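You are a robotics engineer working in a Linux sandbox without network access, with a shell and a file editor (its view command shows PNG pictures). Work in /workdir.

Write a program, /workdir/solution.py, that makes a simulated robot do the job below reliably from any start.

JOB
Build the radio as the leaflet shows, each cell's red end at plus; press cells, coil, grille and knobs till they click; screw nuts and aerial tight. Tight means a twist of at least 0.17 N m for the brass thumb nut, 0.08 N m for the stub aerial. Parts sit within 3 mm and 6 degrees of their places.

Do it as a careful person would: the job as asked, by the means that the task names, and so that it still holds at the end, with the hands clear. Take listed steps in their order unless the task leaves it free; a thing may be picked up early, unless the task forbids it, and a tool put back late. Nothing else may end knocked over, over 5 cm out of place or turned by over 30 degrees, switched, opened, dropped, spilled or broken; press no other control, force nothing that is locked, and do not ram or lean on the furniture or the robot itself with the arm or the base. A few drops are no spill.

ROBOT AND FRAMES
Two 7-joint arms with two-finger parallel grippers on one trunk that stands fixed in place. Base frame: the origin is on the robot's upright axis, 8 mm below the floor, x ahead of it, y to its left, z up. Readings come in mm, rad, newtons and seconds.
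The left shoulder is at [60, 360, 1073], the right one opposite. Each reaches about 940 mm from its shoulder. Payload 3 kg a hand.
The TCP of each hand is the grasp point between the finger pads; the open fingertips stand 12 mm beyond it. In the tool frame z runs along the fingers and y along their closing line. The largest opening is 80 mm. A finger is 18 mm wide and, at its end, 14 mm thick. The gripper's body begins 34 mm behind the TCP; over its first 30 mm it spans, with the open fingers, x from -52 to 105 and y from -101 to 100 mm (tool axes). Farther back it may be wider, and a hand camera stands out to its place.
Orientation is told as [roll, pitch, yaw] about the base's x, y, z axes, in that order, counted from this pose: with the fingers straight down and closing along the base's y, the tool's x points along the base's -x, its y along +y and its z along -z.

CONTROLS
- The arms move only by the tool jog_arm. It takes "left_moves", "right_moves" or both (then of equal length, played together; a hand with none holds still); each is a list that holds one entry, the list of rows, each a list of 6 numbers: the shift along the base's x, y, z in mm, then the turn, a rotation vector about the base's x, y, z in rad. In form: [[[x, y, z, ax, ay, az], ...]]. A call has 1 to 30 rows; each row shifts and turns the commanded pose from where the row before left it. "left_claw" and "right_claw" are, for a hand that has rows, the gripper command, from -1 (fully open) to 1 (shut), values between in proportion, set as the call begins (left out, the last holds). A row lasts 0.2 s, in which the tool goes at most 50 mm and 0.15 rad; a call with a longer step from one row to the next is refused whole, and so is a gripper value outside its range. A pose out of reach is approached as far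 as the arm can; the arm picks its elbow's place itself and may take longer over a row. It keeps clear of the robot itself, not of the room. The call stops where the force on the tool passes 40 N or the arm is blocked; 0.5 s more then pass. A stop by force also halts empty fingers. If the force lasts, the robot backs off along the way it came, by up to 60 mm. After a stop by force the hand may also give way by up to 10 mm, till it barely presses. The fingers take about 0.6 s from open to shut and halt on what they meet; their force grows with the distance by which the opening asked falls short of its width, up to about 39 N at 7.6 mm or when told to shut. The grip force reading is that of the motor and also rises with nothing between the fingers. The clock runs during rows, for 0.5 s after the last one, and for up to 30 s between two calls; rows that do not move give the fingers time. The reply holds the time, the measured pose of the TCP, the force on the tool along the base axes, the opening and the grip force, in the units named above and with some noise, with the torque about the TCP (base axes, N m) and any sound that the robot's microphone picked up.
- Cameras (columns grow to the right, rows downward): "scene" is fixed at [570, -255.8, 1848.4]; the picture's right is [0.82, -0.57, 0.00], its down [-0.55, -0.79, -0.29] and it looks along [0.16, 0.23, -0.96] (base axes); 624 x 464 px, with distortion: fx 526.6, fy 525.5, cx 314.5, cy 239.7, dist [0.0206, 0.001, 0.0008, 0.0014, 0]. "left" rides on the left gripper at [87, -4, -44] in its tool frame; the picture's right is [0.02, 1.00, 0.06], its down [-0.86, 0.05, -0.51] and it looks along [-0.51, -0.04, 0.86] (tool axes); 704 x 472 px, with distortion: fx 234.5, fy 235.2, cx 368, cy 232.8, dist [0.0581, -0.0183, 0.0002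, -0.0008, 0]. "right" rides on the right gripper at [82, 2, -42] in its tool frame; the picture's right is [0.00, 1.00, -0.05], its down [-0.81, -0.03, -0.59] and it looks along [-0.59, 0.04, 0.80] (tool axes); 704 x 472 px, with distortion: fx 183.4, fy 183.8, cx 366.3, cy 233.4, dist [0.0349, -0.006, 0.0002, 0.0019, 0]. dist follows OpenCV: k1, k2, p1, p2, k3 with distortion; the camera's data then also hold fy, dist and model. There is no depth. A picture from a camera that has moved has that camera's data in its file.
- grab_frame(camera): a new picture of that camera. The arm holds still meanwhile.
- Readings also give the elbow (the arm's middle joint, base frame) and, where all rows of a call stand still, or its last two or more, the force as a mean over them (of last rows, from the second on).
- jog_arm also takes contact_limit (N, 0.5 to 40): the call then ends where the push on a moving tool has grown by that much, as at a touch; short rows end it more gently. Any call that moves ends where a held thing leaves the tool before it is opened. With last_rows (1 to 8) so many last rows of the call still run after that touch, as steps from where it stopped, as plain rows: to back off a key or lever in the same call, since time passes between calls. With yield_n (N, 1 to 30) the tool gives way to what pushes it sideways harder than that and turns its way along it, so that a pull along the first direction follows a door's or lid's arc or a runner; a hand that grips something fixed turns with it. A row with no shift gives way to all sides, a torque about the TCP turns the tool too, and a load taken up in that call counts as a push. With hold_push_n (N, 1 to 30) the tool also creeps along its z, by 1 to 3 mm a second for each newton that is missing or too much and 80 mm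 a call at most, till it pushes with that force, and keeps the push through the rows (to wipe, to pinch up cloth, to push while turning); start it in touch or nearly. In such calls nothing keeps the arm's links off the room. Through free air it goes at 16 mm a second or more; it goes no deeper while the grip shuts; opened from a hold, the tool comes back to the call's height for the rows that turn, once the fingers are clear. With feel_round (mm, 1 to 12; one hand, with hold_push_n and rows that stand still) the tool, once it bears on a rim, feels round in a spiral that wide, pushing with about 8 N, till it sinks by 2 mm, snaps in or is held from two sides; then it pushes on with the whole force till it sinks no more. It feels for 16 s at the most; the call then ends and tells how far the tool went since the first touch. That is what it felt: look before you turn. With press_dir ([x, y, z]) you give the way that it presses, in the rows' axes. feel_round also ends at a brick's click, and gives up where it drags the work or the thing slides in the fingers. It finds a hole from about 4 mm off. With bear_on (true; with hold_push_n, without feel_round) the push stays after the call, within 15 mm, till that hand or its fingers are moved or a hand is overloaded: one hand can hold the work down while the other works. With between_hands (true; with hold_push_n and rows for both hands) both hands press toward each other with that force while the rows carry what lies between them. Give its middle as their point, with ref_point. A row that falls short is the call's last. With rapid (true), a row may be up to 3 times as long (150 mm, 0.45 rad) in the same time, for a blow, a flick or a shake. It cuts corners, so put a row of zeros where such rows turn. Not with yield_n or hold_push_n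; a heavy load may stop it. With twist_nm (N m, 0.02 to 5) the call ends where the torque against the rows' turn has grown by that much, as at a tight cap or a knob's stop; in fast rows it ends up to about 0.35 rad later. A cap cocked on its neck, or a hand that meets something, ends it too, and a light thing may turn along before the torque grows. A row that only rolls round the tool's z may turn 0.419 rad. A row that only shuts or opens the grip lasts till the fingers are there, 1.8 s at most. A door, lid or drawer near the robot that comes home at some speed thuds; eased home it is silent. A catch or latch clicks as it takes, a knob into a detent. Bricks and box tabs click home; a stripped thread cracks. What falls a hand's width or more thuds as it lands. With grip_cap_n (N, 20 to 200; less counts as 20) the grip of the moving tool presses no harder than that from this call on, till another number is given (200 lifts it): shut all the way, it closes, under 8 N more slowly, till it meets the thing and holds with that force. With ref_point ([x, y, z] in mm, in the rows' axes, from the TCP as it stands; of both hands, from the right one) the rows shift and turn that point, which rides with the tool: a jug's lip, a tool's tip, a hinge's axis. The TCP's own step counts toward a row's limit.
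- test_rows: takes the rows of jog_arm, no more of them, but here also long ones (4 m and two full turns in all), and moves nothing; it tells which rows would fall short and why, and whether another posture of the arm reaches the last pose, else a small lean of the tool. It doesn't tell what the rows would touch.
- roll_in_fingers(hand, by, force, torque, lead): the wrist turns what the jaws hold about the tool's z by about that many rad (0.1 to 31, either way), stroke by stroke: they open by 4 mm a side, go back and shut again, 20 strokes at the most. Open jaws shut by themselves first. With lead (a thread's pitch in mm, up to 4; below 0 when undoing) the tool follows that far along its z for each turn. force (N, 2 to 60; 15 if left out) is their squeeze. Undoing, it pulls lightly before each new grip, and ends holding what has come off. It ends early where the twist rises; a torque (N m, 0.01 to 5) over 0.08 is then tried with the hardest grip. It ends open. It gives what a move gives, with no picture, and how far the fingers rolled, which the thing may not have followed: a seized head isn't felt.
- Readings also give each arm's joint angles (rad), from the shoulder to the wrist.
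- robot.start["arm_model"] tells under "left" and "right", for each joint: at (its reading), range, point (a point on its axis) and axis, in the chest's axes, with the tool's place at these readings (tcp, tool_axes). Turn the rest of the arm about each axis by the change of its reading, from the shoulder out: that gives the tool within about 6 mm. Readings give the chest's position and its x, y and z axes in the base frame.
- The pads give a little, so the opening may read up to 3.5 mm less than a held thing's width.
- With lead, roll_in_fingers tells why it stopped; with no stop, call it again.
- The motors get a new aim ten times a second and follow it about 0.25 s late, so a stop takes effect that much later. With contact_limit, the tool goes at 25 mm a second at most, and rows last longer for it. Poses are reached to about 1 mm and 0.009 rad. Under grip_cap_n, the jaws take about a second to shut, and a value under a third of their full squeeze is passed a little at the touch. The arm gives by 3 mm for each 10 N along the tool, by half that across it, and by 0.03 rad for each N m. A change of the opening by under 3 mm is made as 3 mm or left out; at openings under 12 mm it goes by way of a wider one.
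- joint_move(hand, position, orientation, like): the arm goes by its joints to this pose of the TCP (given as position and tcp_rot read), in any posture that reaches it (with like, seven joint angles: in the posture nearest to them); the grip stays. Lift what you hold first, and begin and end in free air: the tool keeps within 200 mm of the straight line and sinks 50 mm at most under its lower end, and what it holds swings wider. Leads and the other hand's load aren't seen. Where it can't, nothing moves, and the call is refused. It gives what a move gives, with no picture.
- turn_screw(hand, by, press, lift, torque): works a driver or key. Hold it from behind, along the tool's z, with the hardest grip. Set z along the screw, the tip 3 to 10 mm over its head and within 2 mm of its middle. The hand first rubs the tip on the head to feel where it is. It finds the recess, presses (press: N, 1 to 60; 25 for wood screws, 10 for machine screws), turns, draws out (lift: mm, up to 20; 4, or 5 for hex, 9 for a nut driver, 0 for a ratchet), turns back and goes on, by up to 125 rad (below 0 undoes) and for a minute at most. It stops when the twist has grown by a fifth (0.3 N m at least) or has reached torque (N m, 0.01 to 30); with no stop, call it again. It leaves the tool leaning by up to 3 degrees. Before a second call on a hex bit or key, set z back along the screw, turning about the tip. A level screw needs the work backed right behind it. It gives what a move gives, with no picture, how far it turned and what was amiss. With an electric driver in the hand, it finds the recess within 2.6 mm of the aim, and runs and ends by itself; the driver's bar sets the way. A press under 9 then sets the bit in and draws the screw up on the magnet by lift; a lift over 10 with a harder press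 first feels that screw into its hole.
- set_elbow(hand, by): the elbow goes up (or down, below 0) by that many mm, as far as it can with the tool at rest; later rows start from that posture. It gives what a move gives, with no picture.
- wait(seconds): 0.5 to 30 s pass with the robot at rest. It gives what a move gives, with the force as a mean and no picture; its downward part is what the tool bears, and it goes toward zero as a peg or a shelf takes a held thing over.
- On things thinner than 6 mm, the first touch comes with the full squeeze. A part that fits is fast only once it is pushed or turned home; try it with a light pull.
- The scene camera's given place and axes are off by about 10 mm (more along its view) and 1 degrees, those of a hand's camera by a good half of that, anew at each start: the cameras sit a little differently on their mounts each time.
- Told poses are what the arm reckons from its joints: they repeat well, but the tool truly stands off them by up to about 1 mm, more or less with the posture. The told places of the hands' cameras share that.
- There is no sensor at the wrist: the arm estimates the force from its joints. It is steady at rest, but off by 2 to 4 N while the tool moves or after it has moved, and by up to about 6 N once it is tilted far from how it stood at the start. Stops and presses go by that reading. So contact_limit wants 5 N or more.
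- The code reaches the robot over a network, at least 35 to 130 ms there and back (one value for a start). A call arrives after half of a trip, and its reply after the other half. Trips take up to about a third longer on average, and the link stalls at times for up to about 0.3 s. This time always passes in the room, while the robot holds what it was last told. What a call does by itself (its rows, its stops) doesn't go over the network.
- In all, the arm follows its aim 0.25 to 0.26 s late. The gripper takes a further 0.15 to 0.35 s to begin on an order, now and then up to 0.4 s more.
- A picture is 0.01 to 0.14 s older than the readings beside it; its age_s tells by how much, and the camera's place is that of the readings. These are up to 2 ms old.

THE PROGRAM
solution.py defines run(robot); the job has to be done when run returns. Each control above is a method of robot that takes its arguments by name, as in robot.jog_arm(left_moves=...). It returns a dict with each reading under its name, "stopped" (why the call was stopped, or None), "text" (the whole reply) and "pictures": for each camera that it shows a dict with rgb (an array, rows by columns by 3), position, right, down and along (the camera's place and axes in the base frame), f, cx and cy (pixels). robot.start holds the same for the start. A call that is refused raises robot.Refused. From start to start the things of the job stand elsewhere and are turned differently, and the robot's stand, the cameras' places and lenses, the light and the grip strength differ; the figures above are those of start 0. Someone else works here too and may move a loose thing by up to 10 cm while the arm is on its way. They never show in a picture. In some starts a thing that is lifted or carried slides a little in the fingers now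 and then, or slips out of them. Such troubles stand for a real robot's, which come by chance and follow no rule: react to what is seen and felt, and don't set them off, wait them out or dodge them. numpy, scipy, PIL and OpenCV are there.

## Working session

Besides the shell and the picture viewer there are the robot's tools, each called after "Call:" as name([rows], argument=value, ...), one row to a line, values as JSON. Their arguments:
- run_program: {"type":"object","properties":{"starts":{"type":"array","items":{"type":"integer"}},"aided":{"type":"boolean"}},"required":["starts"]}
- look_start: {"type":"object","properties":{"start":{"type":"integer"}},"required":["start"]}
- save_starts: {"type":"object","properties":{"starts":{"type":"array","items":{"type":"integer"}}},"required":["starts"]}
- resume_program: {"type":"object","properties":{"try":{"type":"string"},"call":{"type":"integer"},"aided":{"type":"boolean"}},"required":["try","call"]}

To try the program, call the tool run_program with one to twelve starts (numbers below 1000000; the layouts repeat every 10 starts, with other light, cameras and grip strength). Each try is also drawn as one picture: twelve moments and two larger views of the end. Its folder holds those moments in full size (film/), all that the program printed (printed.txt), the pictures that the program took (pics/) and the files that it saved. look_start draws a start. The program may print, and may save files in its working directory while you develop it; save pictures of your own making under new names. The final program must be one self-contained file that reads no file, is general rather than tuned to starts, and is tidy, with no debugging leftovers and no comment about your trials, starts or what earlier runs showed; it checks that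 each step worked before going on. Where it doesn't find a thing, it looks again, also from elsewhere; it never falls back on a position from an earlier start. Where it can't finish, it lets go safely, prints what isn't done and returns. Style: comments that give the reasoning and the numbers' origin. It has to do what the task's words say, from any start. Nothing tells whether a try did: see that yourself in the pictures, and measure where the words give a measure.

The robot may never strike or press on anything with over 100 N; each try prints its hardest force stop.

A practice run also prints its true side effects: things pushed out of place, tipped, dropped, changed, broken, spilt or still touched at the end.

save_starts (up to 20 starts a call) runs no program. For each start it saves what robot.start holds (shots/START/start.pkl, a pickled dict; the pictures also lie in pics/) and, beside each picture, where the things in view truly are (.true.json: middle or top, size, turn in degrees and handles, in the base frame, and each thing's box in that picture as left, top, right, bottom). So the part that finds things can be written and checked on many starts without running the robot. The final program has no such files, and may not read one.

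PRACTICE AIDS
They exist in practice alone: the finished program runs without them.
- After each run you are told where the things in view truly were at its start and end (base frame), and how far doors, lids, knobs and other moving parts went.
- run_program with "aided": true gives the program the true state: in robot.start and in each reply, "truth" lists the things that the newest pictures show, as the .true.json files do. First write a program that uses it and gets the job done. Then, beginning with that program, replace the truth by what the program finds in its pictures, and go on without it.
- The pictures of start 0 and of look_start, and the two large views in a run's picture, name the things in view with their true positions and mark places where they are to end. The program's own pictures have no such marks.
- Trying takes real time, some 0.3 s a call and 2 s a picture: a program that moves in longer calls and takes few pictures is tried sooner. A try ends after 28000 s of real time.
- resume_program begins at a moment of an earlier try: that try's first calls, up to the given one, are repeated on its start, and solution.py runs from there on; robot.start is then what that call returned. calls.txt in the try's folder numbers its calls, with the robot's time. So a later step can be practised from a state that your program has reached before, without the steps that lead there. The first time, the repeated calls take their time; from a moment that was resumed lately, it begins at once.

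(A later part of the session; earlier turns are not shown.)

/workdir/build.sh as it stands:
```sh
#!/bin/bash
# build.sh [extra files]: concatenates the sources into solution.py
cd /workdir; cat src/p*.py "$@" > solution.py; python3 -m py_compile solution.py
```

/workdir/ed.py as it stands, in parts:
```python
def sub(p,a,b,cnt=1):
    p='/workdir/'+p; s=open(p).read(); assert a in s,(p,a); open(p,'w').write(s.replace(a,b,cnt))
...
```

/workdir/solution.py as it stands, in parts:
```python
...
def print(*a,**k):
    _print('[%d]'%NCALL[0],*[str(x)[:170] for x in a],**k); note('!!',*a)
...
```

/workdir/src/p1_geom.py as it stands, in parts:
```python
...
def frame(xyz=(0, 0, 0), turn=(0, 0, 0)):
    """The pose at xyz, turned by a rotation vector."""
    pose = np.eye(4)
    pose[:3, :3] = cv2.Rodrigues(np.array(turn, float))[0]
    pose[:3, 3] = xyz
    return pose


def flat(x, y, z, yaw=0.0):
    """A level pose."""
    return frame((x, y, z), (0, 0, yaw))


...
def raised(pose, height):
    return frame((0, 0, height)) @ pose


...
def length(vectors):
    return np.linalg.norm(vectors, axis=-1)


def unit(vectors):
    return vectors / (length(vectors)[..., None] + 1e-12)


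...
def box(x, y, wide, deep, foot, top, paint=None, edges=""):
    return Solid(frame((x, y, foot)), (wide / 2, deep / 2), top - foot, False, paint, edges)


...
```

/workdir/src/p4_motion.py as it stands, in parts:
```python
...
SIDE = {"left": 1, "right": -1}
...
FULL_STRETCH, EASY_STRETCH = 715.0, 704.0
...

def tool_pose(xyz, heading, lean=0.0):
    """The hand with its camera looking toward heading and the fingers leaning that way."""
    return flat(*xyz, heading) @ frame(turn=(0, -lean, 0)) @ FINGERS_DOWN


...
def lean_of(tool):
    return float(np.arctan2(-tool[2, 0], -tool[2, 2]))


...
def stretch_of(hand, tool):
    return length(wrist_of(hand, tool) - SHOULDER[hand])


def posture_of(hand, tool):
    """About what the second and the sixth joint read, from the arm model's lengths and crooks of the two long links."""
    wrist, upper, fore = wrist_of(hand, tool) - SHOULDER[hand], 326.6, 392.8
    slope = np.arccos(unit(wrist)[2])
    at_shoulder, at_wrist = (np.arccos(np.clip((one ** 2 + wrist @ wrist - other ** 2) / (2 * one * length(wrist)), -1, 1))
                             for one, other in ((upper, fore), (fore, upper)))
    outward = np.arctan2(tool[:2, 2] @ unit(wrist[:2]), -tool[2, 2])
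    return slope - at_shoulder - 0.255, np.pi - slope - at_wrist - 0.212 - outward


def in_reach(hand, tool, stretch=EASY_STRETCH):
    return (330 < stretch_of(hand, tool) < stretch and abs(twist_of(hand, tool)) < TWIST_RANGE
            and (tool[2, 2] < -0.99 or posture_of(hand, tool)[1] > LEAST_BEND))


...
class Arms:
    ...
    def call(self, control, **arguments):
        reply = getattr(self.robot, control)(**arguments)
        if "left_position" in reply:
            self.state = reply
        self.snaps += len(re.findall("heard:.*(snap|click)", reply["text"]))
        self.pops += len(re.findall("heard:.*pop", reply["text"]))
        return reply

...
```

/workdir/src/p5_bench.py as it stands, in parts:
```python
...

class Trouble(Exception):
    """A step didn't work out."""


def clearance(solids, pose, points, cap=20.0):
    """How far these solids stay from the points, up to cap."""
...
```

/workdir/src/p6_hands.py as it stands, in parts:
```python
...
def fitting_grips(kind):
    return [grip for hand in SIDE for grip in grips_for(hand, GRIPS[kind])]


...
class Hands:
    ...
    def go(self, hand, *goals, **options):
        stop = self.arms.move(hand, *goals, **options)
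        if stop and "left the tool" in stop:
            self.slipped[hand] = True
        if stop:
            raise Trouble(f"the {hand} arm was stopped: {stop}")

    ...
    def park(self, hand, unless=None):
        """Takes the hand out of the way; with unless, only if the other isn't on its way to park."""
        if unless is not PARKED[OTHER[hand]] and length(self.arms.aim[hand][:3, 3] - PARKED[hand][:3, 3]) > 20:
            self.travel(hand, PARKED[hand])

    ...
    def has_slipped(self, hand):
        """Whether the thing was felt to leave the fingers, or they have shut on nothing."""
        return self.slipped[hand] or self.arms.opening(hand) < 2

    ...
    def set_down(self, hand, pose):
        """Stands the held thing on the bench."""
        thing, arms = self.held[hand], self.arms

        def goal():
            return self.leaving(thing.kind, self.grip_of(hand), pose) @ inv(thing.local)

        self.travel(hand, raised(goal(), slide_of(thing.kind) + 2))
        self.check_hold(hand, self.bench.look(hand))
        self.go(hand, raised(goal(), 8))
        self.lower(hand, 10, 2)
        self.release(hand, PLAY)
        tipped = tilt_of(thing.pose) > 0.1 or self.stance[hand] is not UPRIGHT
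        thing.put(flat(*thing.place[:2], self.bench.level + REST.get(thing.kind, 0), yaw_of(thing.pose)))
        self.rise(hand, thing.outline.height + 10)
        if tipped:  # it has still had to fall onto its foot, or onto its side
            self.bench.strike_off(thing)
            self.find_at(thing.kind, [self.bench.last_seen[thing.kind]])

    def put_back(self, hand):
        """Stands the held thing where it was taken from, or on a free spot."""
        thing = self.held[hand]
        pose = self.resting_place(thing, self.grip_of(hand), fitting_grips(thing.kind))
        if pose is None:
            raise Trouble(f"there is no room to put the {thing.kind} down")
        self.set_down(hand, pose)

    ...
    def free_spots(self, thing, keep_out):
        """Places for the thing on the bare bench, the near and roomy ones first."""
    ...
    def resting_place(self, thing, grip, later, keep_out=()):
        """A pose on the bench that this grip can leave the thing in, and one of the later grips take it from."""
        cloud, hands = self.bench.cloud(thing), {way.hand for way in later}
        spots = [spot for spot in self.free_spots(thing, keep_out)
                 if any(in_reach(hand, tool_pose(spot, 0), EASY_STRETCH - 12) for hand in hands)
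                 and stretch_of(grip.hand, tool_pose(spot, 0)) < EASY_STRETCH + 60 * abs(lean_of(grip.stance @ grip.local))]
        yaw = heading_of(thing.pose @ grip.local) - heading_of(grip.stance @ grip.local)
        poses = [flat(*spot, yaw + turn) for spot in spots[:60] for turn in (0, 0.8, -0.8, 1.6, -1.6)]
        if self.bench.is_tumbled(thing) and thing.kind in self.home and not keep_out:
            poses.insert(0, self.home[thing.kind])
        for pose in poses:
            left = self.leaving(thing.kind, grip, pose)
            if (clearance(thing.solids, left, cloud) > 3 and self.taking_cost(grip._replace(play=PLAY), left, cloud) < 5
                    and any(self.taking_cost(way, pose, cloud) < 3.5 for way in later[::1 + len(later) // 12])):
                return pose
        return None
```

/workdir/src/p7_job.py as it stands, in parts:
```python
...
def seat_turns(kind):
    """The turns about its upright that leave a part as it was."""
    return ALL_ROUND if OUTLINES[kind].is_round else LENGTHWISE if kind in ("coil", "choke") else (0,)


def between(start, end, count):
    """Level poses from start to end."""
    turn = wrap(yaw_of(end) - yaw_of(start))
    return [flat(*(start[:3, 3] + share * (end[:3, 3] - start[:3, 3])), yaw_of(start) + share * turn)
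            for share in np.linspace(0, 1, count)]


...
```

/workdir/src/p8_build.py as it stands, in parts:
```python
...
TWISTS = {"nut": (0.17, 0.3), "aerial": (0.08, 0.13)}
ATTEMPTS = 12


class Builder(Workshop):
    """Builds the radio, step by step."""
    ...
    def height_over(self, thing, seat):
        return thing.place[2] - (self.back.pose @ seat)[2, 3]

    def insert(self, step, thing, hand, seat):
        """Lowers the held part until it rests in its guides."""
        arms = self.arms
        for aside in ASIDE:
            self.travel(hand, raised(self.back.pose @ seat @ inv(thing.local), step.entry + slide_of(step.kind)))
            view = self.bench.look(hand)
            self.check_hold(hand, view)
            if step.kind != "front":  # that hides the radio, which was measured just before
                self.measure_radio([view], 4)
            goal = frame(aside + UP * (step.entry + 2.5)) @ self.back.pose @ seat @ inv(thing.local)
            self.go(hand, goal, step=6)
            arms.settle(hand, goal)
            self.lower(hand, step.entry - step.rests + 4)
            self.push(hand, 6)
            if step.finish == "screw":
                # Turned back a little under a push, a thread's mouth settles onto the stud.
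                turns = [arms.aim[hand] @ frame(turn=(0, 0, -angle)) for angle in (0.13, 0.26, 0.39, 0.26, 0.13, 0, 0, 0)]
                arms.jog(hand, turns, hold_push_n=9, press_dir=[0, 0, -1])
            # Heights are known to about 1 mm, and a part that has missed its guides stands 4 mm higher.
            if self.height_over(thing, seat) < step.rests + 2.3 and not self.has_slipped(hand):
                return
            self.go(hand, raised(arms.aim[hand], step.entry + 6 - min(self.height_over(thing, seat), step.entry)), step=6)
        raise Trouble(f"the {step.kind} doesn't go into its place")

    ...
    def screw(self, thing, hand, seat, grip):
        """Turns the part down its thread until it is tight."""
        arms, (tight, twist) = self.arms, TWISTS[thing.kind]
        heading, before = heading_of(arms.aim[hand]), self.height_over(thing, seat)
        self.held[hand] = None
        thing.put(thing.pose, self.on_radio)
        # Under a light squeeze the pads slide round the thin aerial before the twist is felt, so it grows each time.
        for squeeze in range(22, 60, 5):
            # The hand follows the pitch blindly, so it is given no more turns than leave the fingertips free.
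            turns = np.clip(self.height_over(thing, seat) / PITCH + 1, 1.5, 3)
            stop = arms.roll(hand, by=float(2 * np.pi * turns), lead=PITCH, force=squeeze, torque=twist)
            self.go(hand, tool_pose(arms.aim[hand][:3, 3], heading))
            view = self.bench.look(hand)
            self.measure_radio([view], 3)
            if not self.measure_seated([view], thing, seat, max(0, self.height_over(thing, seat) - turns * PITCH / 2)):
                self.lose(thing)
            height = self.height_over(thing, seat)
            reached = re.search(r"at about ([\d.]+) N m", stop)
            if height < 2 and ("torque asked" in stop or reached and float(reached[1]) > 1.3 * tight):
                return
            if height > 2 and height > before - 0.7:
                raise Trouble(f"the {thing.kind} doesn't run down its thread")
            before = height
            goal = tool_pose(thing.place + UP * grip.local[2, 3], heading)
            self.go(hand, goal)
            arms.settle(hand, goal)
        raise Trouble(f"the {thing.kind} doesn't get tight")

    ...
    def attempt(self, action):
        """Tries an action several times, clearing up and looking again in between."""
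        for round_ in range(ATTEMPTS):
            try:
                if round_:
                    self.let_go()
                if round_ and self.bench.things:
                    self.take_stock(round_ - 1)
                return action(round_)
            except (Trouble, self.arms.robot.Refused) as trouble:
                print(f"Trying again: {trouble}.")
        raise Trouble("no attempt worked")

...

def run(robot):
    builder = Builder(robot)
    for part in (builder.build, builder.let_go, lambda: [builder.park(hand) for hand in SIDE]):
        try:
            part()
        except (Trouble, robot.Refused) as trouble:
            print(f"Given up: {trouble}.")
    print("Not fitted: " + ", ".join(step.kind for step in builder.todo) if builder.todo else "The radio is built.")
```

```bash
cd /workdir && cat src/p3_vision.py
```

```text
# ---------------------------------------------------------------- pictures


def edge_floor(brightness):
    """The change per pixel that an edge must pass: the grain plus the streaks of the bench."""
    return 2 + 0.03 * brightness


# Colours as logarithms against the bench's own, which cancels light and colour cast: the mean
# and the spread of (brightness, red less green, blue less green), measured on the parts.
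PAINTS = {
    "bench": ((-0.05, 0.0, 0.0), (0.3, 0.07, 0.045)),
    "scuff": ((0.17, 0.17, -0.03), (0.15, 0.06, 0.06)),
    "black": ((-1.0, 0.15, 0.1), (0.5, 0.07, 0.07)),
    "steel": ((0.1, 0.17, 0.12), (0.22, 0.06, 0.06)),
    "pale": ((0.7, 0.22, 0.03), (0.18, 0.06, 0.1)),
    "brown": ((-0.7, 0.36, 0.04), (0.45, 0.07, 0.06)),
    "blue": ((-0.25, -0.15, 0.63), (0.3, 0.2, 0.17)),
    "green": ((-0.35, -0.42, -0.22), (0.3, 0.18, 0.08)),
    "brass": ((-0.1, 0.33, -0.4), (0.45, 0.09, 0.13)),
    "copper": ((-0.45, 0.65, -0.28), (0.4, 0.16, 0.15)),
    "red": ((-0.2, 1.1, 0.03), (0.4, 0.25, 0.18)),
    "purple": ((0.08, 0.4, 0.62), (0.4, 0.13, 0.18)),
}
# Colours that pass for one paint in the light and for another in the shade.
SHADES = {"cream": ("pale", "scuff"), "whitish": ("pale", "steel", "scuff"), "grey": ("steel", "black", "brown"),
          "orange": ("red", "copper"), "drab": ("pale", "steel", "black", "brown")}
UNSEEN = 255


def shows(labels, paint):
    return np.isin(labels, [list(PAINTS).index(shade) for shade in SHADES.get(paint, (paint,))])


class Lens:
    """What has been learnt about one hand's camera."""

    def __init__(self):
        self.mount = np.eye(4)  # the true camera in the told camera's axes
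        self.bias = np.zeros(3)  # how far this arm's readings lie from the mean of both arms'
        self.bench_colour = None


class View:
    """A picture of a hand's camera, with the places of camera and tool."""

    def __init__(self, picture, lens, tool, opening):
        self.lens, self.tool = lens, tool
        told = frame(picture["position"] - lens.bias)
        axes = np.array([picture["right"], picture["down"], picture["along"]], float)
        told[:3, :3] = Rotation.from_matrix(axes.T).as_matrix()
        self.on_tool = inv(tool) @ told
        self.focal = np.array([picture["f"], picture.get("fy", picture["f"])])
        self.centre = np.array([picture["cx"], picture["cy"]])
        self.dist = np.array(picture.get("dist", np.zeros(5)), float)
        self.image = cv2.GaussianBlur(picture["rgb"].astype(np.float32), (0, 0), 0.6)
        self.shape = np.array(self.image.shape[1::-1])
        self.hand_solids = gripper(round(opening))
        self.others = []  # (key, solids, pose) of the things known to stand in the picture

    @property
    def camera(self):
        return self.tool @ self.on_tool @ self.lens.mount

    def pixels(self, points):
        """Where points, given in the camera's axes, show."""
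        depth = np.maximum(points[..., 2], 1.0)
        x, y = np.clip(points[..., 0] / depth, -2.6, 2.6), np.clip(points[..., 1] / depth, -1.9, 1.9)
        k1, k2, p1, p2, k3 = self.dist
        r = x * x + y * y
        stretch = 1 + r * (k1 + r * (k2 + r * k3))
        bent = np.stack([x * stretch + 2 * p1 * x * y + p2 * (r + 2 * x * x),
                         y * stretch + 2 * p2 * x * y + p1 * (r + 2 * y * y)], -1)
        return bent * self.focal + self.centre

    def project(self, points):
        return self.pixels(apply(inv(self.camera), points))

    def in_picture(self, points):
        local = apply(inv(self.camera), points)
        pixels = self.pixels(local)
        # The lens formula folds back beyond about 60 degrees off the axis (tangent 1.7).
        return pixels, (length(local[:, :2]) < 1.7 * local[:, 2]) & np.all((pixels > 6) & (pixels < self.shape - 7), 1)

    def sees(self, points, but=None):
        """Whether points are in the picture and hidden neither by the hand nor by other things."""
        seen = self.in_picture(points)[1]
        # Margins: the hand's outline is rough; an edge close to another thing's is unsafe.
        for solids, pose, margin in [(self.hand_solids, self.tool, 1.5)] + [
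                (solids, pose, 0.5) for key, solids, pose in self.others if key is not but]:
            back = inv(pose)
            seen[seen] = ~hidden(solids, apply(back, self.camera[:3, 3]), apply(back, points[seen]), margin)
        return seen

    def measures(self):
        """Brightness, red less green and blue less green of each pixel, as in PAINTS."""
        red, green, blue = np.log((self.image + 8) / (self.lens.bench_colour + 8)).transpose(2, 0, 1)
        return (red + green + blue) / 3, red - green, blue - green

    def labels(self):
        """The likeliest paint of each pixel."""
        measures = self.measures()
        costs = [sum(((measure - m) / s) ** 2 / 2 + float(np.log(s)) for measure, m, s in zip(measures, *paint))
                 for paint in PAINTS.values()]
        return np.argmin(costs, 0).astype(np.uint8)

    def paints_at(self, points):
        """The label that shows at each point; UNSEEN behind the fingers or outside the picture."""
        pixels, seen = self.in_picture(points)
        back = inv(self.tool)
        seen[seen] = ~hidden(self.hand_solids, apply(back, self.camera[:3, 3]), apply(back, points[seen]), 1.5)
        columns, rows = np.round(pixels[seen]).astype(int).T
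        labels = np.full(len(points), UNSEEN, np.uint8)
        labels[seen] = self.labels[rows, columns]
        return labels

    def edge_maps(self):
        """For 8 directions, how clearly an edge runs across it within a pixel of each place."""
        smooth = cv2.GaussianBlur(self.image, (0, 0), 0.6)
        dx, dy = (cv2.Sobel(smooth, cv2.CV_32F, *order) / 8 for order in ((1, 0), (0, 1)))
        xx, xy, yy = (np.einsum("ijk,ijk->ij", a, b) for a, b in ((dx, dx), (dx, dy), (dy, dy)))
        total = xx + yy + edge_floor(length(cv2.blur(smooth, (7, 7)))) ** 2
        maps = []
        for angle in np.arange(8) * np.pi / 8:
            c, s = float(np.cos(angle)), float(np.sin(angle))
            clear = ((c * c * xx + 2 * c * s * xy + s * s * yy) / total) ** 2
            maps.append(cv2.GaussianBlur((255 * clear).astype(np.uint8), (0, 0), 0.8))
        return np.array(maps)

    def sample(self, pixels, image=None):
        image = self.image if image is None else image
        count = pixels.size // 2
        # OpenCV takes at most 32767 points in a row, so they are laid out in a block.
        block = np.resize(pixels.astype(np.float32), (count // 1024 + 1, 1024, 2))
        values = cv2.remap(image, block, None, cv2.INTER_LINEAR, borderMode=cv2.BORDER_REPLICATE)
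        return values.reshape((-1,) + image.shape[2:])[:count].reshape(pixels.shape[:-1] + image.shape[2:])


# ---------------------------------------------------------------- fitting models to edges


class Outline:
    """The edges of a model that one view should show, and the edges found near them."""

    def __init__(self, view, solids, pose, key=None):
        self.view = view
        eye = apply(inv(pose), view.camera[:3, 3])
        step = max(1.2, 2.5 * length(eye) / view.focal[0])  # a point every 2.5 pixels
        parts = [solid.edge_points(eye, step) for solid in solids if solid.edges]
        self.points, self.ways = (np.vstack(column) for column in zip(*parts))
        self.owner = np.concatenate([[i] * len(part[0]) for i, part in enumerate(parts)])
        keep = ~hidden(solids, eye, self.points)
        keep[keep] = view.sees(apply(pose, self.points[keep]), key)
        # An edge that is seen end on has no direction in the picture.
        keep &= np.abs(np.sum(unit(self.points - eye) * self.ways, 1)) < 0.95
        self.points, self.ways, self.owner = self.points[keep], self.ways[keep], self.owner[keep]

    def pixels(self, in_camera):
        return self.view.pixels(apply(in_camera, self.points))

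    def lay(self, in_camera):
        self.start = self.pixels(in_camera)
        self.along = unit(self.view.pixels(apply(in_camera, self.points + 0.1 * self.ways)) - self.start)
        self.across = self.along[:, ::-1] * (1, -1)

    def profile(self, in_camera, reach):
        """Samples the change of colour across each edge, reach pixels to both sides."""
        self.lay(in_camera)
        offsets = np.arange(-np.ceil(reach) - 1, np.ceil(reach) + 1.1, 0.5)
        line = self.start[:, None] + offsets[:, None] * self.across[:, None]
        colour = sum(self.view.sample(line + shift * self.along[:, None]) for shift in (-1.2, 0, 1.2)) / 3
        change = colour[:, 2:] - colour[:, :-2]
        self.offsets, self.change = offsets[1:-1], length(change)
        self.floor = edge_floor(length(colour.mean(1)))[:, None]

    def match(self, in_camera, reach):
        """Picks for each point the best edge near it."""
        self.profile(in_camera, reach)
        before, here, after = self.change[:, :-2], self.change[:, 1:-1], self.change[:, 2:]
        offsets = self.offsets[1:-1] + 0.25 * (after - before) / np.maximum(2 * here - before - after, 1e-6)
        strength = np.where((here >= before) & (here > after), here ** 2 / (here ** 2 + self.floor ** 2), 0)
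        merit = strength * np.sqrt(here) * np.exp(-0.5 * np.clip(offsets / (0.6 * reach), -9, 9) ** 2)
        best = (np.arange(len(merit)), merit.argmax(1))
        self.weight = strength[best]
        self.miss = np.where(self.weight > 0, offsets[best], 0)

    def shifts(self, in_camera):
        return np.sum((self.pixels(in_camera) - self.start) * self.across, 1)


def seek_edges(outlines, placer, ranges, values):
    """Tries a grid of values, each within its range, for the best agreement of edges.

    Over so short a way the pixels move about in proportion to the values.
    """
    values, free = np.array(values, float), np.flatnonzero(ranges)
    nudged = [placer(values + np.eye(len(values))[i] * ranges[i] * 0.01) for i in free]
    slopes = []
    for index, (outline, pose) in enumerate(zip(outlines, placer(values))):
        outline.lay(pose)
        slopes.append(np.array([(outline.pixels(poses[index]) - outline.start) * 100 for poses in nudged]))
    # Grid steps of about 2 pixels, as wide as an edge shows in the maps.
    travel = np.sqrt(np.mean(np.sum(np.concatenate(slopes, 1) ** 2, 2), 1))
    counts = np.ceil(travel / 2)
    while np.prod(2 * counts + 1) > 60000:
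        counts[np.argmin(travel / (counts - 0.99))] -= 1
    grid = np.stack(np.meshgrid(*[np.linspace(-1, 1, int(2 * n + 1)) for n in counts]), -1).reshape(-1, len(free))
    score = np.zeros(len(grid))
    stride = 1 + sum(len(outline.points) for outline in outlines) // 350
    for outline, slope in zip(outlines, slopes):
        maps, (wide, high) = outline.view.edge_maps, outline.view.shape
        way = np.round(np.arctan2(outline.across[:, 1], outline.across[:, 0]) * 8 / np.pi).astype(int) % 8
        for i in range(0, len(way), stride):
            x, y = (outline.start[i] + 0.5 + grid @ slope[:, i]).astype(int).T
            score += maps[way[i]][np.clip(y, 0, high - 1), np.clip(x, 0, wide - 1)]
    values[free] += grid[score.argmax()] * np.array(ranges)[free]
    return values


def solve_edges(outlines, placer, spreads, values, widths):
    """One step of robust least squares toward the edges that the outlines have matched.

    placer(values) gives the model's pose in each outline's camera; spreads tell how far each
    value may plausibly be from 0. Returns the values and the share of the edges found there.
    """
    def shifts(at):
        return np.concatenate([outline.shifts(pose) for outline, pose in zip(outlines, placer(at))])

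    spreads, now = np.array(spreads, float), shifts(values)
    slopes = np.array([(shifts(values + nudge) - now) * 1e3 for nudge in np.diag(spreads * 1e-3)]).T
    miss = np.concatenate([outline.miss for outline in outlines]) - now
    weight = np.concatenate([outline.weight for outline in outlines])
    step = np.zeros(len(values))
    for width in widths:
        trust = weight / (1 + ((miss - slopes @ step) / width) ** 2)
        step = np.linalg.solve(slopes.T @ (slopes * trust[:, None]) + np.eye(len(values)),
                               slopes.T @ (trust * miss) - values / spreads)
    support = weight * (np.abs(miss - slopes @ step) < 1.0)
    return values + step * spreads, float(support.sum() / (len(support) + 3))


def fit_edges(outlines, placer, spreads, values, reaches):
    """Moves values until the outlines lie on the pictures' edges, looking ever less far."""
    values, support = np.array(values, float), 0.0
    for reach in reaches:
        for outline, pose in zip(outlines, placer(values)):
            outline.match(pose, reach)
        values, support = solve_edges(outlines, placer, spreads, values, np.array([0.6, 0.4, 0.3, 0.3]) * reach)
    return values, support


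def moved(pose, values):
    """The pose shifted along its own axes, then turned about its z and, with 6 values, tipped."""
    return pose @ frame(values[:3], (*(values[4:6] if len(values) > 4 else (0, 0)), values[3]))


def fit_model(views, solids, pose, ranges, spreads, key=None, axes=None):
    """The pose near this one at which the model agrees best with the views, and its support.

    ranges tell how far to search and spreads how far off it may plausibly be: along x, y, z
    and about z, x, y of axes (if none are given, the model's own).
    """
    axes = pose if axes is None else axes
    values, support, offset = np.zeros(len(spreads)), 0.0, inv(axes) @ pose
    for stage, reaches in enumerate(((3, 2), (2, 1.5, 1.5))):
        outlines = [Outline(view, solids, moved(axes, values) @ offset, key) for view in views]
        outlines = [outline for outline in outlines if len(outline.points) > 8]
        if not outlines:
            return pose, 0.0
        cameras = [inv(outline.view.camera) for outline in outlines]

        def placer(at):
            return [camera @ moved(axes, at) @ offset for camera in cameras]

        if stage == 0 and np.any(ranges):
            values = seek_edges(outlines, placer, np.r_[ranges, np.zeros(len(values) - len(ranges))], values)
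        values, support = fit_edges(outlines, placer, spreads, values, reaches)
    return moved(axes, values) @ offset, support


def calibrate(views, shell):
    """Finds how one hand's camera truly sits, from views of the back shell from all round.

    Returns the camera's correction, the shell's pose as that arm reckons it, and the support.
    """
    solids, outlines = MODELS["back"], []
    for view in views:
        # A camera sits up to 7 mm off, so at first each view gets a pose of the shell of its own.
        pose, support = fit_model([view], solids, shell, (11, 11, 9, 0.03), (9, 9, 9, 0.05, 0.003, 0.003))
        if support > 0.3:
            outlines.append(Outline(view, solids, pose))
            outlines[-1].match(inv(view.camera) @ pose, 1.5)
    if len(outlines) < 3:
        return np.eye(4), shell, 0.0

    def placer(at):
        return [inv(outline.view.camera @ frame(at[4:7], at[7:])) @ moved(shell, at[:4]) for outline in outlines]

    spreads, values = (20, 20, 20, 0.1, 4, 4, 4, 0.01, 0.01, 0.01), np.zeros(10)
    for widths in ((20, 10, 5), (4, 2, 1)):
        values, _ = solve_edges(outlines, placer, spreads, values, widths)
    outlines = [Outline(view, solids, moved(shell, values[:4])) for view in views]
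    outlines = [outline for outline in outlines if len(outline.points) > 8]
    values, support = fit_edges(outlines, placer, spreads, values, (3, 2, 1.5, 1.5))
    return frame(values[4:7], values[7:]), moved(shell, values[:4]), support


# ---------------------------------------------------------------- finding parts


@functools.cache
def painted_points(kind):
    """For each paint of a part, points spread over it and their outward directions."""
    found, step = {}, np.clip(OUTLINES[kind].radius / 10, 3.5, 10)
    for solid in MODELS[kind]:
        points, outward, on_top = solid.face_points(step)
        for paint, which in zip(solid.paint, (~on_top, on_top)):
            if paint:
                found.setdefault(paint, []).append(np.c_[points, outward][which])
    return {paint: np.hsplit(np.vstack(rows), 2) for paint, rows in found.items()}


def paints_facing(kind, eye):
    """For each paint, the points on it that show from eye, and not at a grazing angle."""
    for paint, (points, outward) in painted_points(kind).items():
        points = points[np.sum(unit(eye - points) * outward, 1) > 0.35]
        yield paint, points[~hidden(MODELS[kind], eye, points)]


@functools.cache
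def marks_of(kind):
    """(paint, points, weight): where a part shows each paint from above, and a ring where it doesn't."""
    # From straight above, the aerial shows next to nothing.
    eye = np.array([2000.0 if kind == "aerial" else 0, 0, 2000])
    marks = [(paint, points) for paint, points in paints_facing(kind, eye) if len(points)]
    paint, points = max(marks, key=lambda mark: len(mark[1]))
    rim, outward = OUTLINES[kind].rim(0, OUTLINES[kind].radius / 6)
    ring = rim + (3 + OUTLINES[kind].radius / 10) * outward + UP * points[:, 2].mean()
    weights = np.sqrt([len(mark[1]) for mark in marks])
    return [(*mark, weight) for mark, weight in zip(marks, weights / weights.sum())] + [(paint, ring, -1.2)]


class Ground:
    """A patch of the bench as a grid, and the paints that some views show over it."""

    def __init__(self, views, low, high, level, step):
        self.views, self.level, self.step = views, level, step
        self.points = np.stack(np.meshgrid(np.arange(low[0], high[0], step), np.arange(low[1], high[1], step),
                                           [level], indexing="ij"), -1)[:, :, 0]
        self.labels = functools.cache(self.labels)
        self.share = functools.cache(self.share)

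    def labels(self, height):
        points = self.points.reshape(-1, 3) + UP * height
        return np.array([view.paints_at(points).reshape(self.points.shape[:2]) for view in self.views])

    def share(self, paint, height):
        """For each place, which share of the views that see it show this paint."""
        labels = self.labels(height)
        return (shows(labels, paint).sum(0) / ((labels != UNSEEN).sum(0) + 0.2)).astype(np.float32)

    def likely_poses(self, kind, count, where=True):
        """The poses at which the part's colours fit best, one for each place."""
        outline, (rows, columns) = OUTLINES[kind], self.points.shape[:2]
        turns = 1 if outline.is_round else int(np.pi * outline.radius / (1.5 * self.step)) * 2
        yaws, pad = np.arange(turns) * 2 * np.pi / turns, int(outline.radius / self.step) + 8
        scores = np.zeros((turns, rows, columns), np.float32)
        for paint, points, weight in marks_of(kind):
            heights = np.round((points[:, 2] + REST.get(kind, 0)) / 4.5) * 4.5
            for height in np.unique(heights):
                share = np.pad(self.share(paint, height), pad) * np.float32(weight / len(points))
                for score, yaw in zip(scores, yaws):
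                    cells = np.round(apply(flat(0, 0, 0, yaw), points[heights == height]) / self.step).astype(int)
                    for i, j, _ in cells + pad:
                        score += share[i:i + rows, j:j + columns]
        # The floor, the leaflet and the next table show such colours too, but have no bench round them.
        around = cv2.GaussianBlur(self.share("bench", 0), (0, 0), outline.radius / self.step)
        best, poses = scores.max(0) * np.clip(4 * around, 0.4, 1) * where, []
        while len(poses) < count and best.max() > 0.2:
            i, j = np.unravel_index(best.argmax(), best.shape)
            poses.append(raised(flat(*self.points[i, j], yaws[scores[:, i, j].argmax()]), REST.get(kind, 0)))
            best[length(self.points - self.points[i, j]) < 1.3 * outline.size.min() + 4] = 0
        return poses


def colour_fit(views, kind, pose, key=None):
    """How well the views show the part's paints where they should, from 0 to 1."""
    hits = {paint: [] for paint in painted_points(kind)}
    for view in views:
        for paint, points in paints_facing(kind, apply(inv(pose), view.camera[:3, 3])):
            points = apply(pose, points)
            hits[paint].extend(shows(view.paints_at(points[view.sees(points, key)]), paint))
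    # Each paint counts alike, unless hardly any of it is in sight.
    weights = [len(row) / (len(row) + 10) for row in hits.values()]
    share = np.dot(weights, [sum(row) / (len(row) + 1) for row in hits.values()]) / (sum(weights) + 1e-3)
    # Deep in the hand's shadow colours tell little, so clear edges alone may confirm a known thing.
    return max(float(share), 0.35 if key else 0)


def examine(views, kind, pose, reach, key=None, flips=False):
    """Fits a part that lies within reach mm of this pose. Returns its pose and the fit's quality."""
    outline, results = OUTLINES[kind], []
    turn = 0 if outline.is_round else min(0.25, reach / outline.radius)
    for flip in (0, np.pi) if flips and kind in FLIPPED else (0,):
        fitted, support = fit_model(views, MODELS[kind], pose @ flat(0, 0, 0, flip), (reach, reach, 0, turn),
                                    (reach + 2, reach + 2, 0.7, 2 * turn + 0.01 * (not outline.is_round) + 1e-6), key)
        results.append((fitted, support * colour_fit(views, kind, fitted, key)))
    return max(results, key=lambda result: result[1])


# ---------------------------------------------------------------- finding a part that has fallen


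def orientations(kind):
    """All the ways in which a part may lie, in steps of about 12 mm at its rim."""
    outline = OUTLINES[kind]
    step, steepest = min(0.4, 12 / outline.radius), 0.5 if kind == "front" else np.pi / 2 if kind in REST else np.pi
    for tilt in np.linspace(0, steepest, round(steepest / step) + 1):
        cone, circle = (spaced(0, 2 * np.pi, step / max(sine, 1e-3)) for sine in (np.sin(tilt), 1))
        yaws, spins = (cone, (0,)) if outline.is_round else (circle, LENGTHWISE if kind in REST else cone)
        for yaw, spin in itertools.product(yaws, spins):
            yield flat(0, 0, 0, yaw) @ frame(turn=(0, tilt, 0)) @ flat(0, 0, 0, spin)


def accounted_for(view):
    """Marks the pixels that show a known thing in its own colour."""
    covers = collections.defaultdict(lambda: np.zeros(view.labels.shape, np.uint8))
    for _, solids, pose in view.others:
        for solid in solids:
            corners = apply(pose @ solid.pose, np.vstack([solid.rim(level, 6)[0] for level in (0, 1)]))
            pixels, seen = view.in_picture(corners)
            paints = {"drab"} if solid is DIAL else set(solid.paint) - {None}
            for paint in paints if seen.any() else ():
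                cv2.fillConvexPoly(covers[paint], cv2.convexHull(np.round(pixels).astype(np.int32)), 1)
    known, tint = np.zeros(view.labels.shape, bool), view.measures()[2]
    for paint, cover in covers.items():
        cover = (cover > 0) & shows(view.labels, paint)
        if paint == "cream" and cover.any():  # white goes by the same name, but is bluer by about 0.15
            cover &= tint < np.median(tint[cover]) + 0.08
        known |= cover
    return cv2.dilate(known.astype(np.uint8), np.ones((3, 3), np.uint8))


def paint_votes(view, kind, points):
    """For each paint of a part: 3 where a point shows in it (2 if on a known thing), 0 in another, 1 if hidden."""
    labels, known = view.paints_at(points), view.sample(view.project(points), accounted_for(view))
    for _, solids, pose in view.others:
        if solids is MODELS["front"]:  # nothing else hides much
            labels[hidden(solids[:1], apply(inv(pose), view.camera[:3, 3]), apply(inv(pose), points), -3)] = UNSEEN
    return np.array([np.where(shows(labels, paint), 3 - known, labels == UNSEEN) for paint in painted_points(kind)],
                    np.int16)


def tumbled_poses(views, kind, place, cloud, shunned=(), reach=90, count=24):
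    """The poses, at any tilt, on the bench or on the cloud near a place, at which a part's colours fit best."""
    outline = OUTLINES[kind]
    step = np.clip(outline.radius / 8, 3, 8)
    pad, wide, high = (int(size / step) + 1 for size in (outline.radius, reach, 75 + outline.height / 2))
    ranges = [np.arange(-pad, high + pad)] + [np.arange(-wide - pad, wide + pad)] * 2
    cells = np.stack(np.meshgrid(*ranges, indexing="ij"), -1).reshape(-1, 3)[:, [1, 2, 0]]
    # In the flattened block, a shift in space is a shift of the index, which makes the sums fast.
    strides = np.array([len(ranges[2]), 1, len(ranges[2]) ** 2])
    inner = np.flatnonzero((np.abs(cells[:, :2]).max(1) < wide) & (cells[:, 2] > 0) & (cells[:, 2] < high))
    for point in shunned:
        inner = inner[length((place - point + step * cells[inner])[:, :2]) > min(outline.radius, 50)]
    first, span = inner[0], inner[-1] + 1 - inner[0]
    # No part lies higher than what there is under it.
    tops, props = np.zeros((2 * (wide + pad),) * 2), (cloud - place) / step
    props = props[np.abs(props[:, :2]).max(1) < wide + pad]
    np.maximum.at(tops, tuple((props[:, :2] + wide + pad).astype(int).T), props[:, 2])
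    tops = cv2.dilate(tops, np.ones((2 * pad + 1,) * 2))[tuple((cells[inner, :2] + wide + pad).T)]
    votes = [(unit(view.camera[:3, 3] - place), points - outline.middle, outward, vote) for view in views
             for (points, outward), vote in zip(painted_points(kind).values(),
                                                paint_votes(view, kind, place + step * cells))]
    found, skin = [], skin_of(kind) - outline.middle
    for turn in orientations(kind):
        total, used = np.zeros(span, np.int16), 0
        for eye, points, outward, vote in votes:
            # Points are picked evenly over what shows; small patches of a paint tell much, so they get more.
            shown = np.cumsum(np.maximum(outward @ (turn[:3, :3].T @ eye), 0))
            picks = np.searchsorted(shown, np.arange(0.5, shown[-1], np.sqrt(len(points)) / 6))
            for offset in np.round(apply(turn, points[picks]) / step).astype(int) @ strides + first:
                total += vote[offset:offset + span]
            used += len(picks)
        feet = cells[inner, 2] + (skin @ turn[2, :3]).min() / step
        resting = inner[(feet > -1) & (feet < tops + 2)]
        best = resting[total[resting - first].argmax()]
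        found.append((total[best - first] - 1.5 * used, frame(place + step * cells[best]) @ turn))
    poses, tilts, alike = [], collections.Counter(), min(0.6, 18 / outline.radius)
    for _, pose in sorted(found, key=lambda entry: -entry[0]):
        # Most parts come to rest on foot, side or head, so some of each of these poses are always tried.
        tilt = round(tilt_of(pose) / np.pi, 2)
        wanted = len(poses) < count or tilts[tilt] < {0: 4, 0.5: 8, 1: 4}.get(tilt, 0)
        if wanted and not any(length(pose[:3, 3] - other[:3, 3]) < 10 and length(turn_between(pose, other)) < alike
                              for other in poses):
            poses.append(pose)
            tilts[tilt] += 1
    return [pose @ frame(-outline.middle) for pose in poses]


def examine_tumbled(views, kind, pose, reach, key=None):
    """Like examine, for a part that may be off in height and tilt as well."""
    outline = OUTLINES[kind]
    turns = np.array([not outline.is_round, kind not in REST, True]) * 1.5 / outline.radius
    pose, support = fit_model(views, MODELS[kind], pose, reach * np.r_[1, 1, 1, turns],
                              (reach + 1) * np.r_[1, 1, 1, turns + 1e-6], key, pose @ frame(outline.middle))
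    if kind in REST:  # a rod is the same all round, so its y is laid level
        pose = pose @ frame(turn=(-np.arctan2(pose[2, 1], pose[2, 2]), 0, 0))
    return pose, support * colour_fit(views, kind, pose, key)
```

```bash
cd /workdir && ls runs | wc -l; for d in runs/02[0-9]* runs/034* runs/038*; do grep -H "isn't where\|no way to move\|isn't to be seen" $d/printed.txt | sed 's#runs/##;s#/printed.txt##;s#Trying again: the ##;s#start##;s#isn.t where it was#moved#' | head -3 | tr '\n' ' '; done | fold -w 220
```

```text
106
020_0:[162] cell isn't to be seen. 020_0:[182] cell isn't to be seen. 020_0:[202] cell isn't to be seen. 020_1:[205] green board moved. 020_1:[228] green board moved. 020_1:[449] grille moved. 021_2:[52] coil moved. 021_
2:[91] radio moved. 021_2:[223] the coil isn't to be seen 021_4:[111] the coil moved 021_4:[354] the white knob moved 022_0:[194] speaker moved. 022_0:[622] radio moved. 022_0:[650] aerial moved. 022_4:[380] front moved.
 022_4:[429] front moved. 022_4:[464] front moved. 022_5:[248] choke moved. 022_5:[549] nut moved. 022_5:[591] nut moved. 022_7:[220] cell moved. 022_7:[689] white knob moved. 022_7:[833] aerial moved. 022_8:[574] radio 
moved. 022_8:[600] aerial moved. 023_3:[267] cell moved. 023_5:[199] cell moved. 023_6:[508] nut moved. 024_1102:[494] grille moved. 024_1105:[351] front moved. 024_1106:[286] front moved. 024_1107:[75] choke moved. 024_
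1111:[268] front moved. 026_1108:[580] choke moved. 027_1108:[832] choke moved. 028_1202:[121] cell moved. 028_1203:[630] white knob moved. 028_1204:[337] green board moved. 028_1206:[82] cell moved. 028_1209:[74] coil m
oved. 028_1219:[305] green board moved. 029_1200:[133] cell moved. 029_1200:[1002] Trying again: there is no way to move the aerial. 029_1200:[1023] Trying again: there is no way to move the aerial. 029_1202:[54] coil mo
ved. 029_1202:[1014] aerial isn't to be seen. 029_1202:[1060] aerial isn't to be seen. 029_1206:[279] green board isn't to be seen. 029_1206:[326] green board isn't to be seen. 029_1206:[372] green board isn't to be seen
. 029_1209:[692] red knob moved. 034_1301:[217] speaker moved. 034_1303:[135] cell moved. 034_1305:[571] choke moved. 034_1305:[954] radio moved. 034_1305:[1119] front moved. 034_1306:[53] coil moved. 034_1306:[563] gree
n board moved. 034_1306:[662] green board moved. 034_1308:[532] green board isn't to be seen. 034_1308:[705] radio moved. 034_1308:[811] radio moved. 038_1400:[686] nut isn't to be seen. 038_1400:[762] nut isn't to be se
en. 038_1400:[822] nut isn't to be seen. 038_1403:[688] blue board moved. 038_1404:[334] cell moved. 038_1404:[429] speaker moved. 038_1405:[263] radio moved. 038_1405:[291] cell moved. 038_1405:[341] radio moved. 038_14
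07:[75] coil moved. 038_1408:[435] speaker moved. 
```

```bash
cd /workdir && cat build.sh && ./build.sh && head -20 solution.py && awk 'length>120{print FILENAME":"FNR": "$0}' src/p*.py; cat > unused.py <<'E'
import ast,collections,re
s=open('solution.py').read(); t=ast.parse(s); W=collections.Counter(re.findall(r'[A-Za-z_]\w*',re.sub(r'""".*?"""|#[^\n]*','',s,flags=re.S)))
names=set()
for n in ast.walk(t):
    if isinstance(n,(ast.FunctionDef,ast.ClassDef)): names.add(n.name)
    if isinstance(n,ast.Name) and isinstance(n.ctx,ast.Store): names.add(n.id)
    if isinstance(n,ast.Attribute) and isinstance(n.ctx,ast.Store): names.add(n.attr)
print([n for n in names if W[n]<2])
for f in ast.walk(t):
    if isinstance(f,ast.FunctionDef):
        used={n.id for n in ast.walk(f) if isinstance(n,ast.Name) and isinstance(n.ctx,ast.Load)}
        u=[a.arg for a in f.args.args+([f.args.kwarg] if f.args.kwarg else []) if a.arg not in used and a.arg!='self']+[n.id for n in ast.walk(f) if isinstance(n,ast.Name) and isinstance(n.ctx,ast.Store) and n.id not in used and n.id!='_']
        if u: print(f.name,u)
E
python3 unused.py
```

```text
#!/bin/bash
# build.sh [extra files]: concatenates the sources into solution.py
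cd /workdir; cat src/p*.py "$@" > solution.py; python3 -m py_compile solution.py
import collections
import contextlib
import functools
import itertools
import re

import cv2
import numpy as np
from numpy.linalg import inv
from scipy.spatial.transform import Rotation

# ---------------------------------------------------------------- frames
# Lengths are in mm, angles in rad, forces in N. A pose is a 4 x 4 matrix.

UP = np.array([0.0, 0.0, 1.0])


def frame(xyz=(0, 0, 0), turn=(0, 0, 0)):
    """The pose at xyz, turned by a rotation vector."""
    pose = np.eye(4)
src/p2_models.py:59:     "choke": [box(0, 0, 27.5, 23.5, 0, 22.8, ("grey", None), "tsf"), box(0, 0, 17, 23, 22.8, 25.8, (None, "orange"), "t")],
src/p4_motion.py:60:     at_shoulder, at_wrist = (np.arccos(np.clip((one ** 2 + wrist @ wrist - other ** 2) / (2 * one * length(wrist)), -1, 1))
src/p5_bench.py:178:             footing = min([skin[:, 2].min() - self.level] + [clearance(thing.solids, thing.pose, skin) for thing in self.things])
src/p6_hands.py:490:                  and stretch_of(grip.hand, tool_pose(spot, 0)) < EASY_STRETCH + 60 * abs(lean_of(grip.stance @ grip.local))]
src/p7_job.py:224:         seats, grips = [radio @ seat @ flat(0, 0, 0, turn) for turn in seat_turns(thing.kind)], fitting_grips(thing.kind)
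src/p8_build.py:118:                 turns = [arms.aim[hand] @ frame(turn=(0, 0, -angle)) for angle in (0.13, 0.26, 0.39, 0.26, 0.13, 0, 0, 0)]
src/p8_build.py:123:             self.go(hand, raised(arms.aim[hand], step.entry + 6 - min(self.height_over(thing, seat), step.entry)), step=6)
[]
likely_poses ['score', 'score']
set_down ['arms']
```

```bash
cd /workdir && cat > t2.py <<'E'
from ed import *
sub('src/p1_geom.py','import collections\n','''"""Builds the radio kit in the order of its leaflet.

The two hand cameras are first calibrated on the back shell. Parts are found by their colours and
measured by fitting models of them to the edges in the pictures. Each part is measured again just
before it is taken and once more in the fingers, and is lowered into its place by touch. A step is
done when the part has clicked, has taken the twist or is seen at the height of its seat. After any
trouble the hands let go, the bench is looked over again, and what has fallen is stood up.
"""

import collections
''')
sub('src/p2_models.py','''("grey", None), "tsf"), box(0, 0, 17,''','''("grey", None), "tsf"),
              box(0, 0, 17,''')
sub('src/p4_motion.py','''    """About what the second and the sixth joint read, from the arm model's lengths and crooks of the two long links."""''','''    """About what the second and the sixth joint read, from the long links' lengths and crooks in the arm model."""''')
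between('src/p4_motion.py','    slope = np.arccos(unit(wrist)[2])','    outward = np.arctan2(tool[:2, 2]','''    slope, span = np.arccos(unit(wrist)[2]), length(wrist)
    at_shoulder, at_wrist = (np.arccos(np.clip((one ** 2 + span ** 2 - other ** 2) / (2 * one * span), -1, 1))
                             for one, other in ((upper, fore), (fore, upper)))
''')
sub('src/p5_bench.py','''self.level] + [clearance(thing.solids, thing.pose, skin) for thing in self.things])''','''self.level]
                          + [clearance(thing.solids, thing.pose, skin) for thing in self.things])''')
sub('src/p6_hands.py','''        spots = [spot for spot in self.free_spots(thing, keep_out)
                 if any(in_reach(hand, tool_pose(spot, 0), EASY_STRETCH - 12) for hand in hands)
                 and stretch_of(grip.hand, tool_pose(spot, 0)) < EASY_STRETCH + 60 * abs(lean_of(grip.stance @ grip.local))]
''','''        furthest = EASY_STRETCH + 60 * abs(lean_of(grip.stance @ grip.local))
        spots = [spot for spot in self.free_spots(thing, keep_out)
                 if any(in_reach(hand, tool_pose(spot, 0), EASY_STRETCH - 12) for hand in hands)
                 and stretch_of(grip.hand, tool_pose(spot, 0)) < furthest]
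''')
sub('src/p6_hands.py','''        thing, arms = self.held[hand], self.arms

        def goal''','''        thing = self.held[hand]

        def goal''')
sub('src/p7_job.py','''        seats, grips = [radio @ seat @ flat(0, 0, 0, turn) for turn in seat_turns(thing.kind)], fitting_grips(thing.kind)
''','''        seats = [radio @ seat @ flat(0, 0, 0, turn) for turn in seat_turns(thing.kind)]
        grips = fitting_grips(thing.kind)
''')
sub('src/p8_build.py','''                turns = [arms.aim[hand] @ frame(turn=(0, 0, -angle)) for angle in (0.13, 0.26, 0.39, 0.26, 0.13, 0, 0, 0)]
''','''                turns = [arms.aim[hand] @ flat(0, 0, 0, -0.13 * steps) for steps in (1, 2, 3, 2, 1, 0, 0, 0)]
''')
sub('src/p8_build.py','''            if self.height_over(thing, seat) < step.rests + 2.3 and not self.has_slipped(hand):
                return
            self.go(hand, raised(arms.aim[hand], step.entry + 6 - min(self.height_over(thing, seat), step.entry)), step=6)
''','''            height = self.height_over(thing, seat)
            if height < step.rests + 2.3 and not self.has_slipped(hand):
                return
            self.go(hand, raised(arms.aim[hand], 6 + max(0, step.entry - height)), step=6)
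''')
# one kind of setback
sub('src/p5_bench.py','''class Trouble(Exception):
    """A step didn't work out."""


''','')
sub('src/p4_motion.py','''def tool_pose(''','''class Trouble(Exception):
    """A step didn't work out."""


def tool_pose(''')
sub('src/p4_motion.py','''        reply = getattr(self.robot, control)(**arguments)
''','''        try:
            reply = getattr(self.robot, control)(**arguments)
        except self.robot.Refused as refusal:
            raise Trouble(f"{control} was refused: {refusal}") from refusal
''')
sub('src/p8_build.py','''ATTEMPTS = 12
''','''ATTEMPTS = 12
# The last two are what a fit or a search ends in when the pictures show nothing at all for it to work on.
SETBACKS = (Trouble, ValueError, IndexError)
''')
sub('src/p8_build.py','''            except (Trouble, self.arms.robot.Refused) as trouble:''','''            except SETBACKS as trouble:''')
between('src/p8_build.py','\n\ndef run(robot):',None,'''
    def withdraw(self):
        for hand in SIDE:
            self.park(hand)


def run(robot):
    builder = Builder(robot)
    for stage in (builder.build, builder.let_go, builder.withdraw):
        try:
            stage()
        except SETBACKS as trouble:
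            print(f"Given up: {trouble}.")
    print("Not fitted: " + ", ".join(step.kind for step in builder.todo) if builder.todo else "The radio is built.")
''')
E
python3 t2.py && ./build.sh && awk 'length>120' solution.py; python3 unused.py; cp -r src src_ctx9
cat >> devrun.py <<'E'
SETBACKS=(Trouble,)
E
./build.sh devrun.py ex8.py
```

```text
[]
likely_poses ['score', 'score']
```

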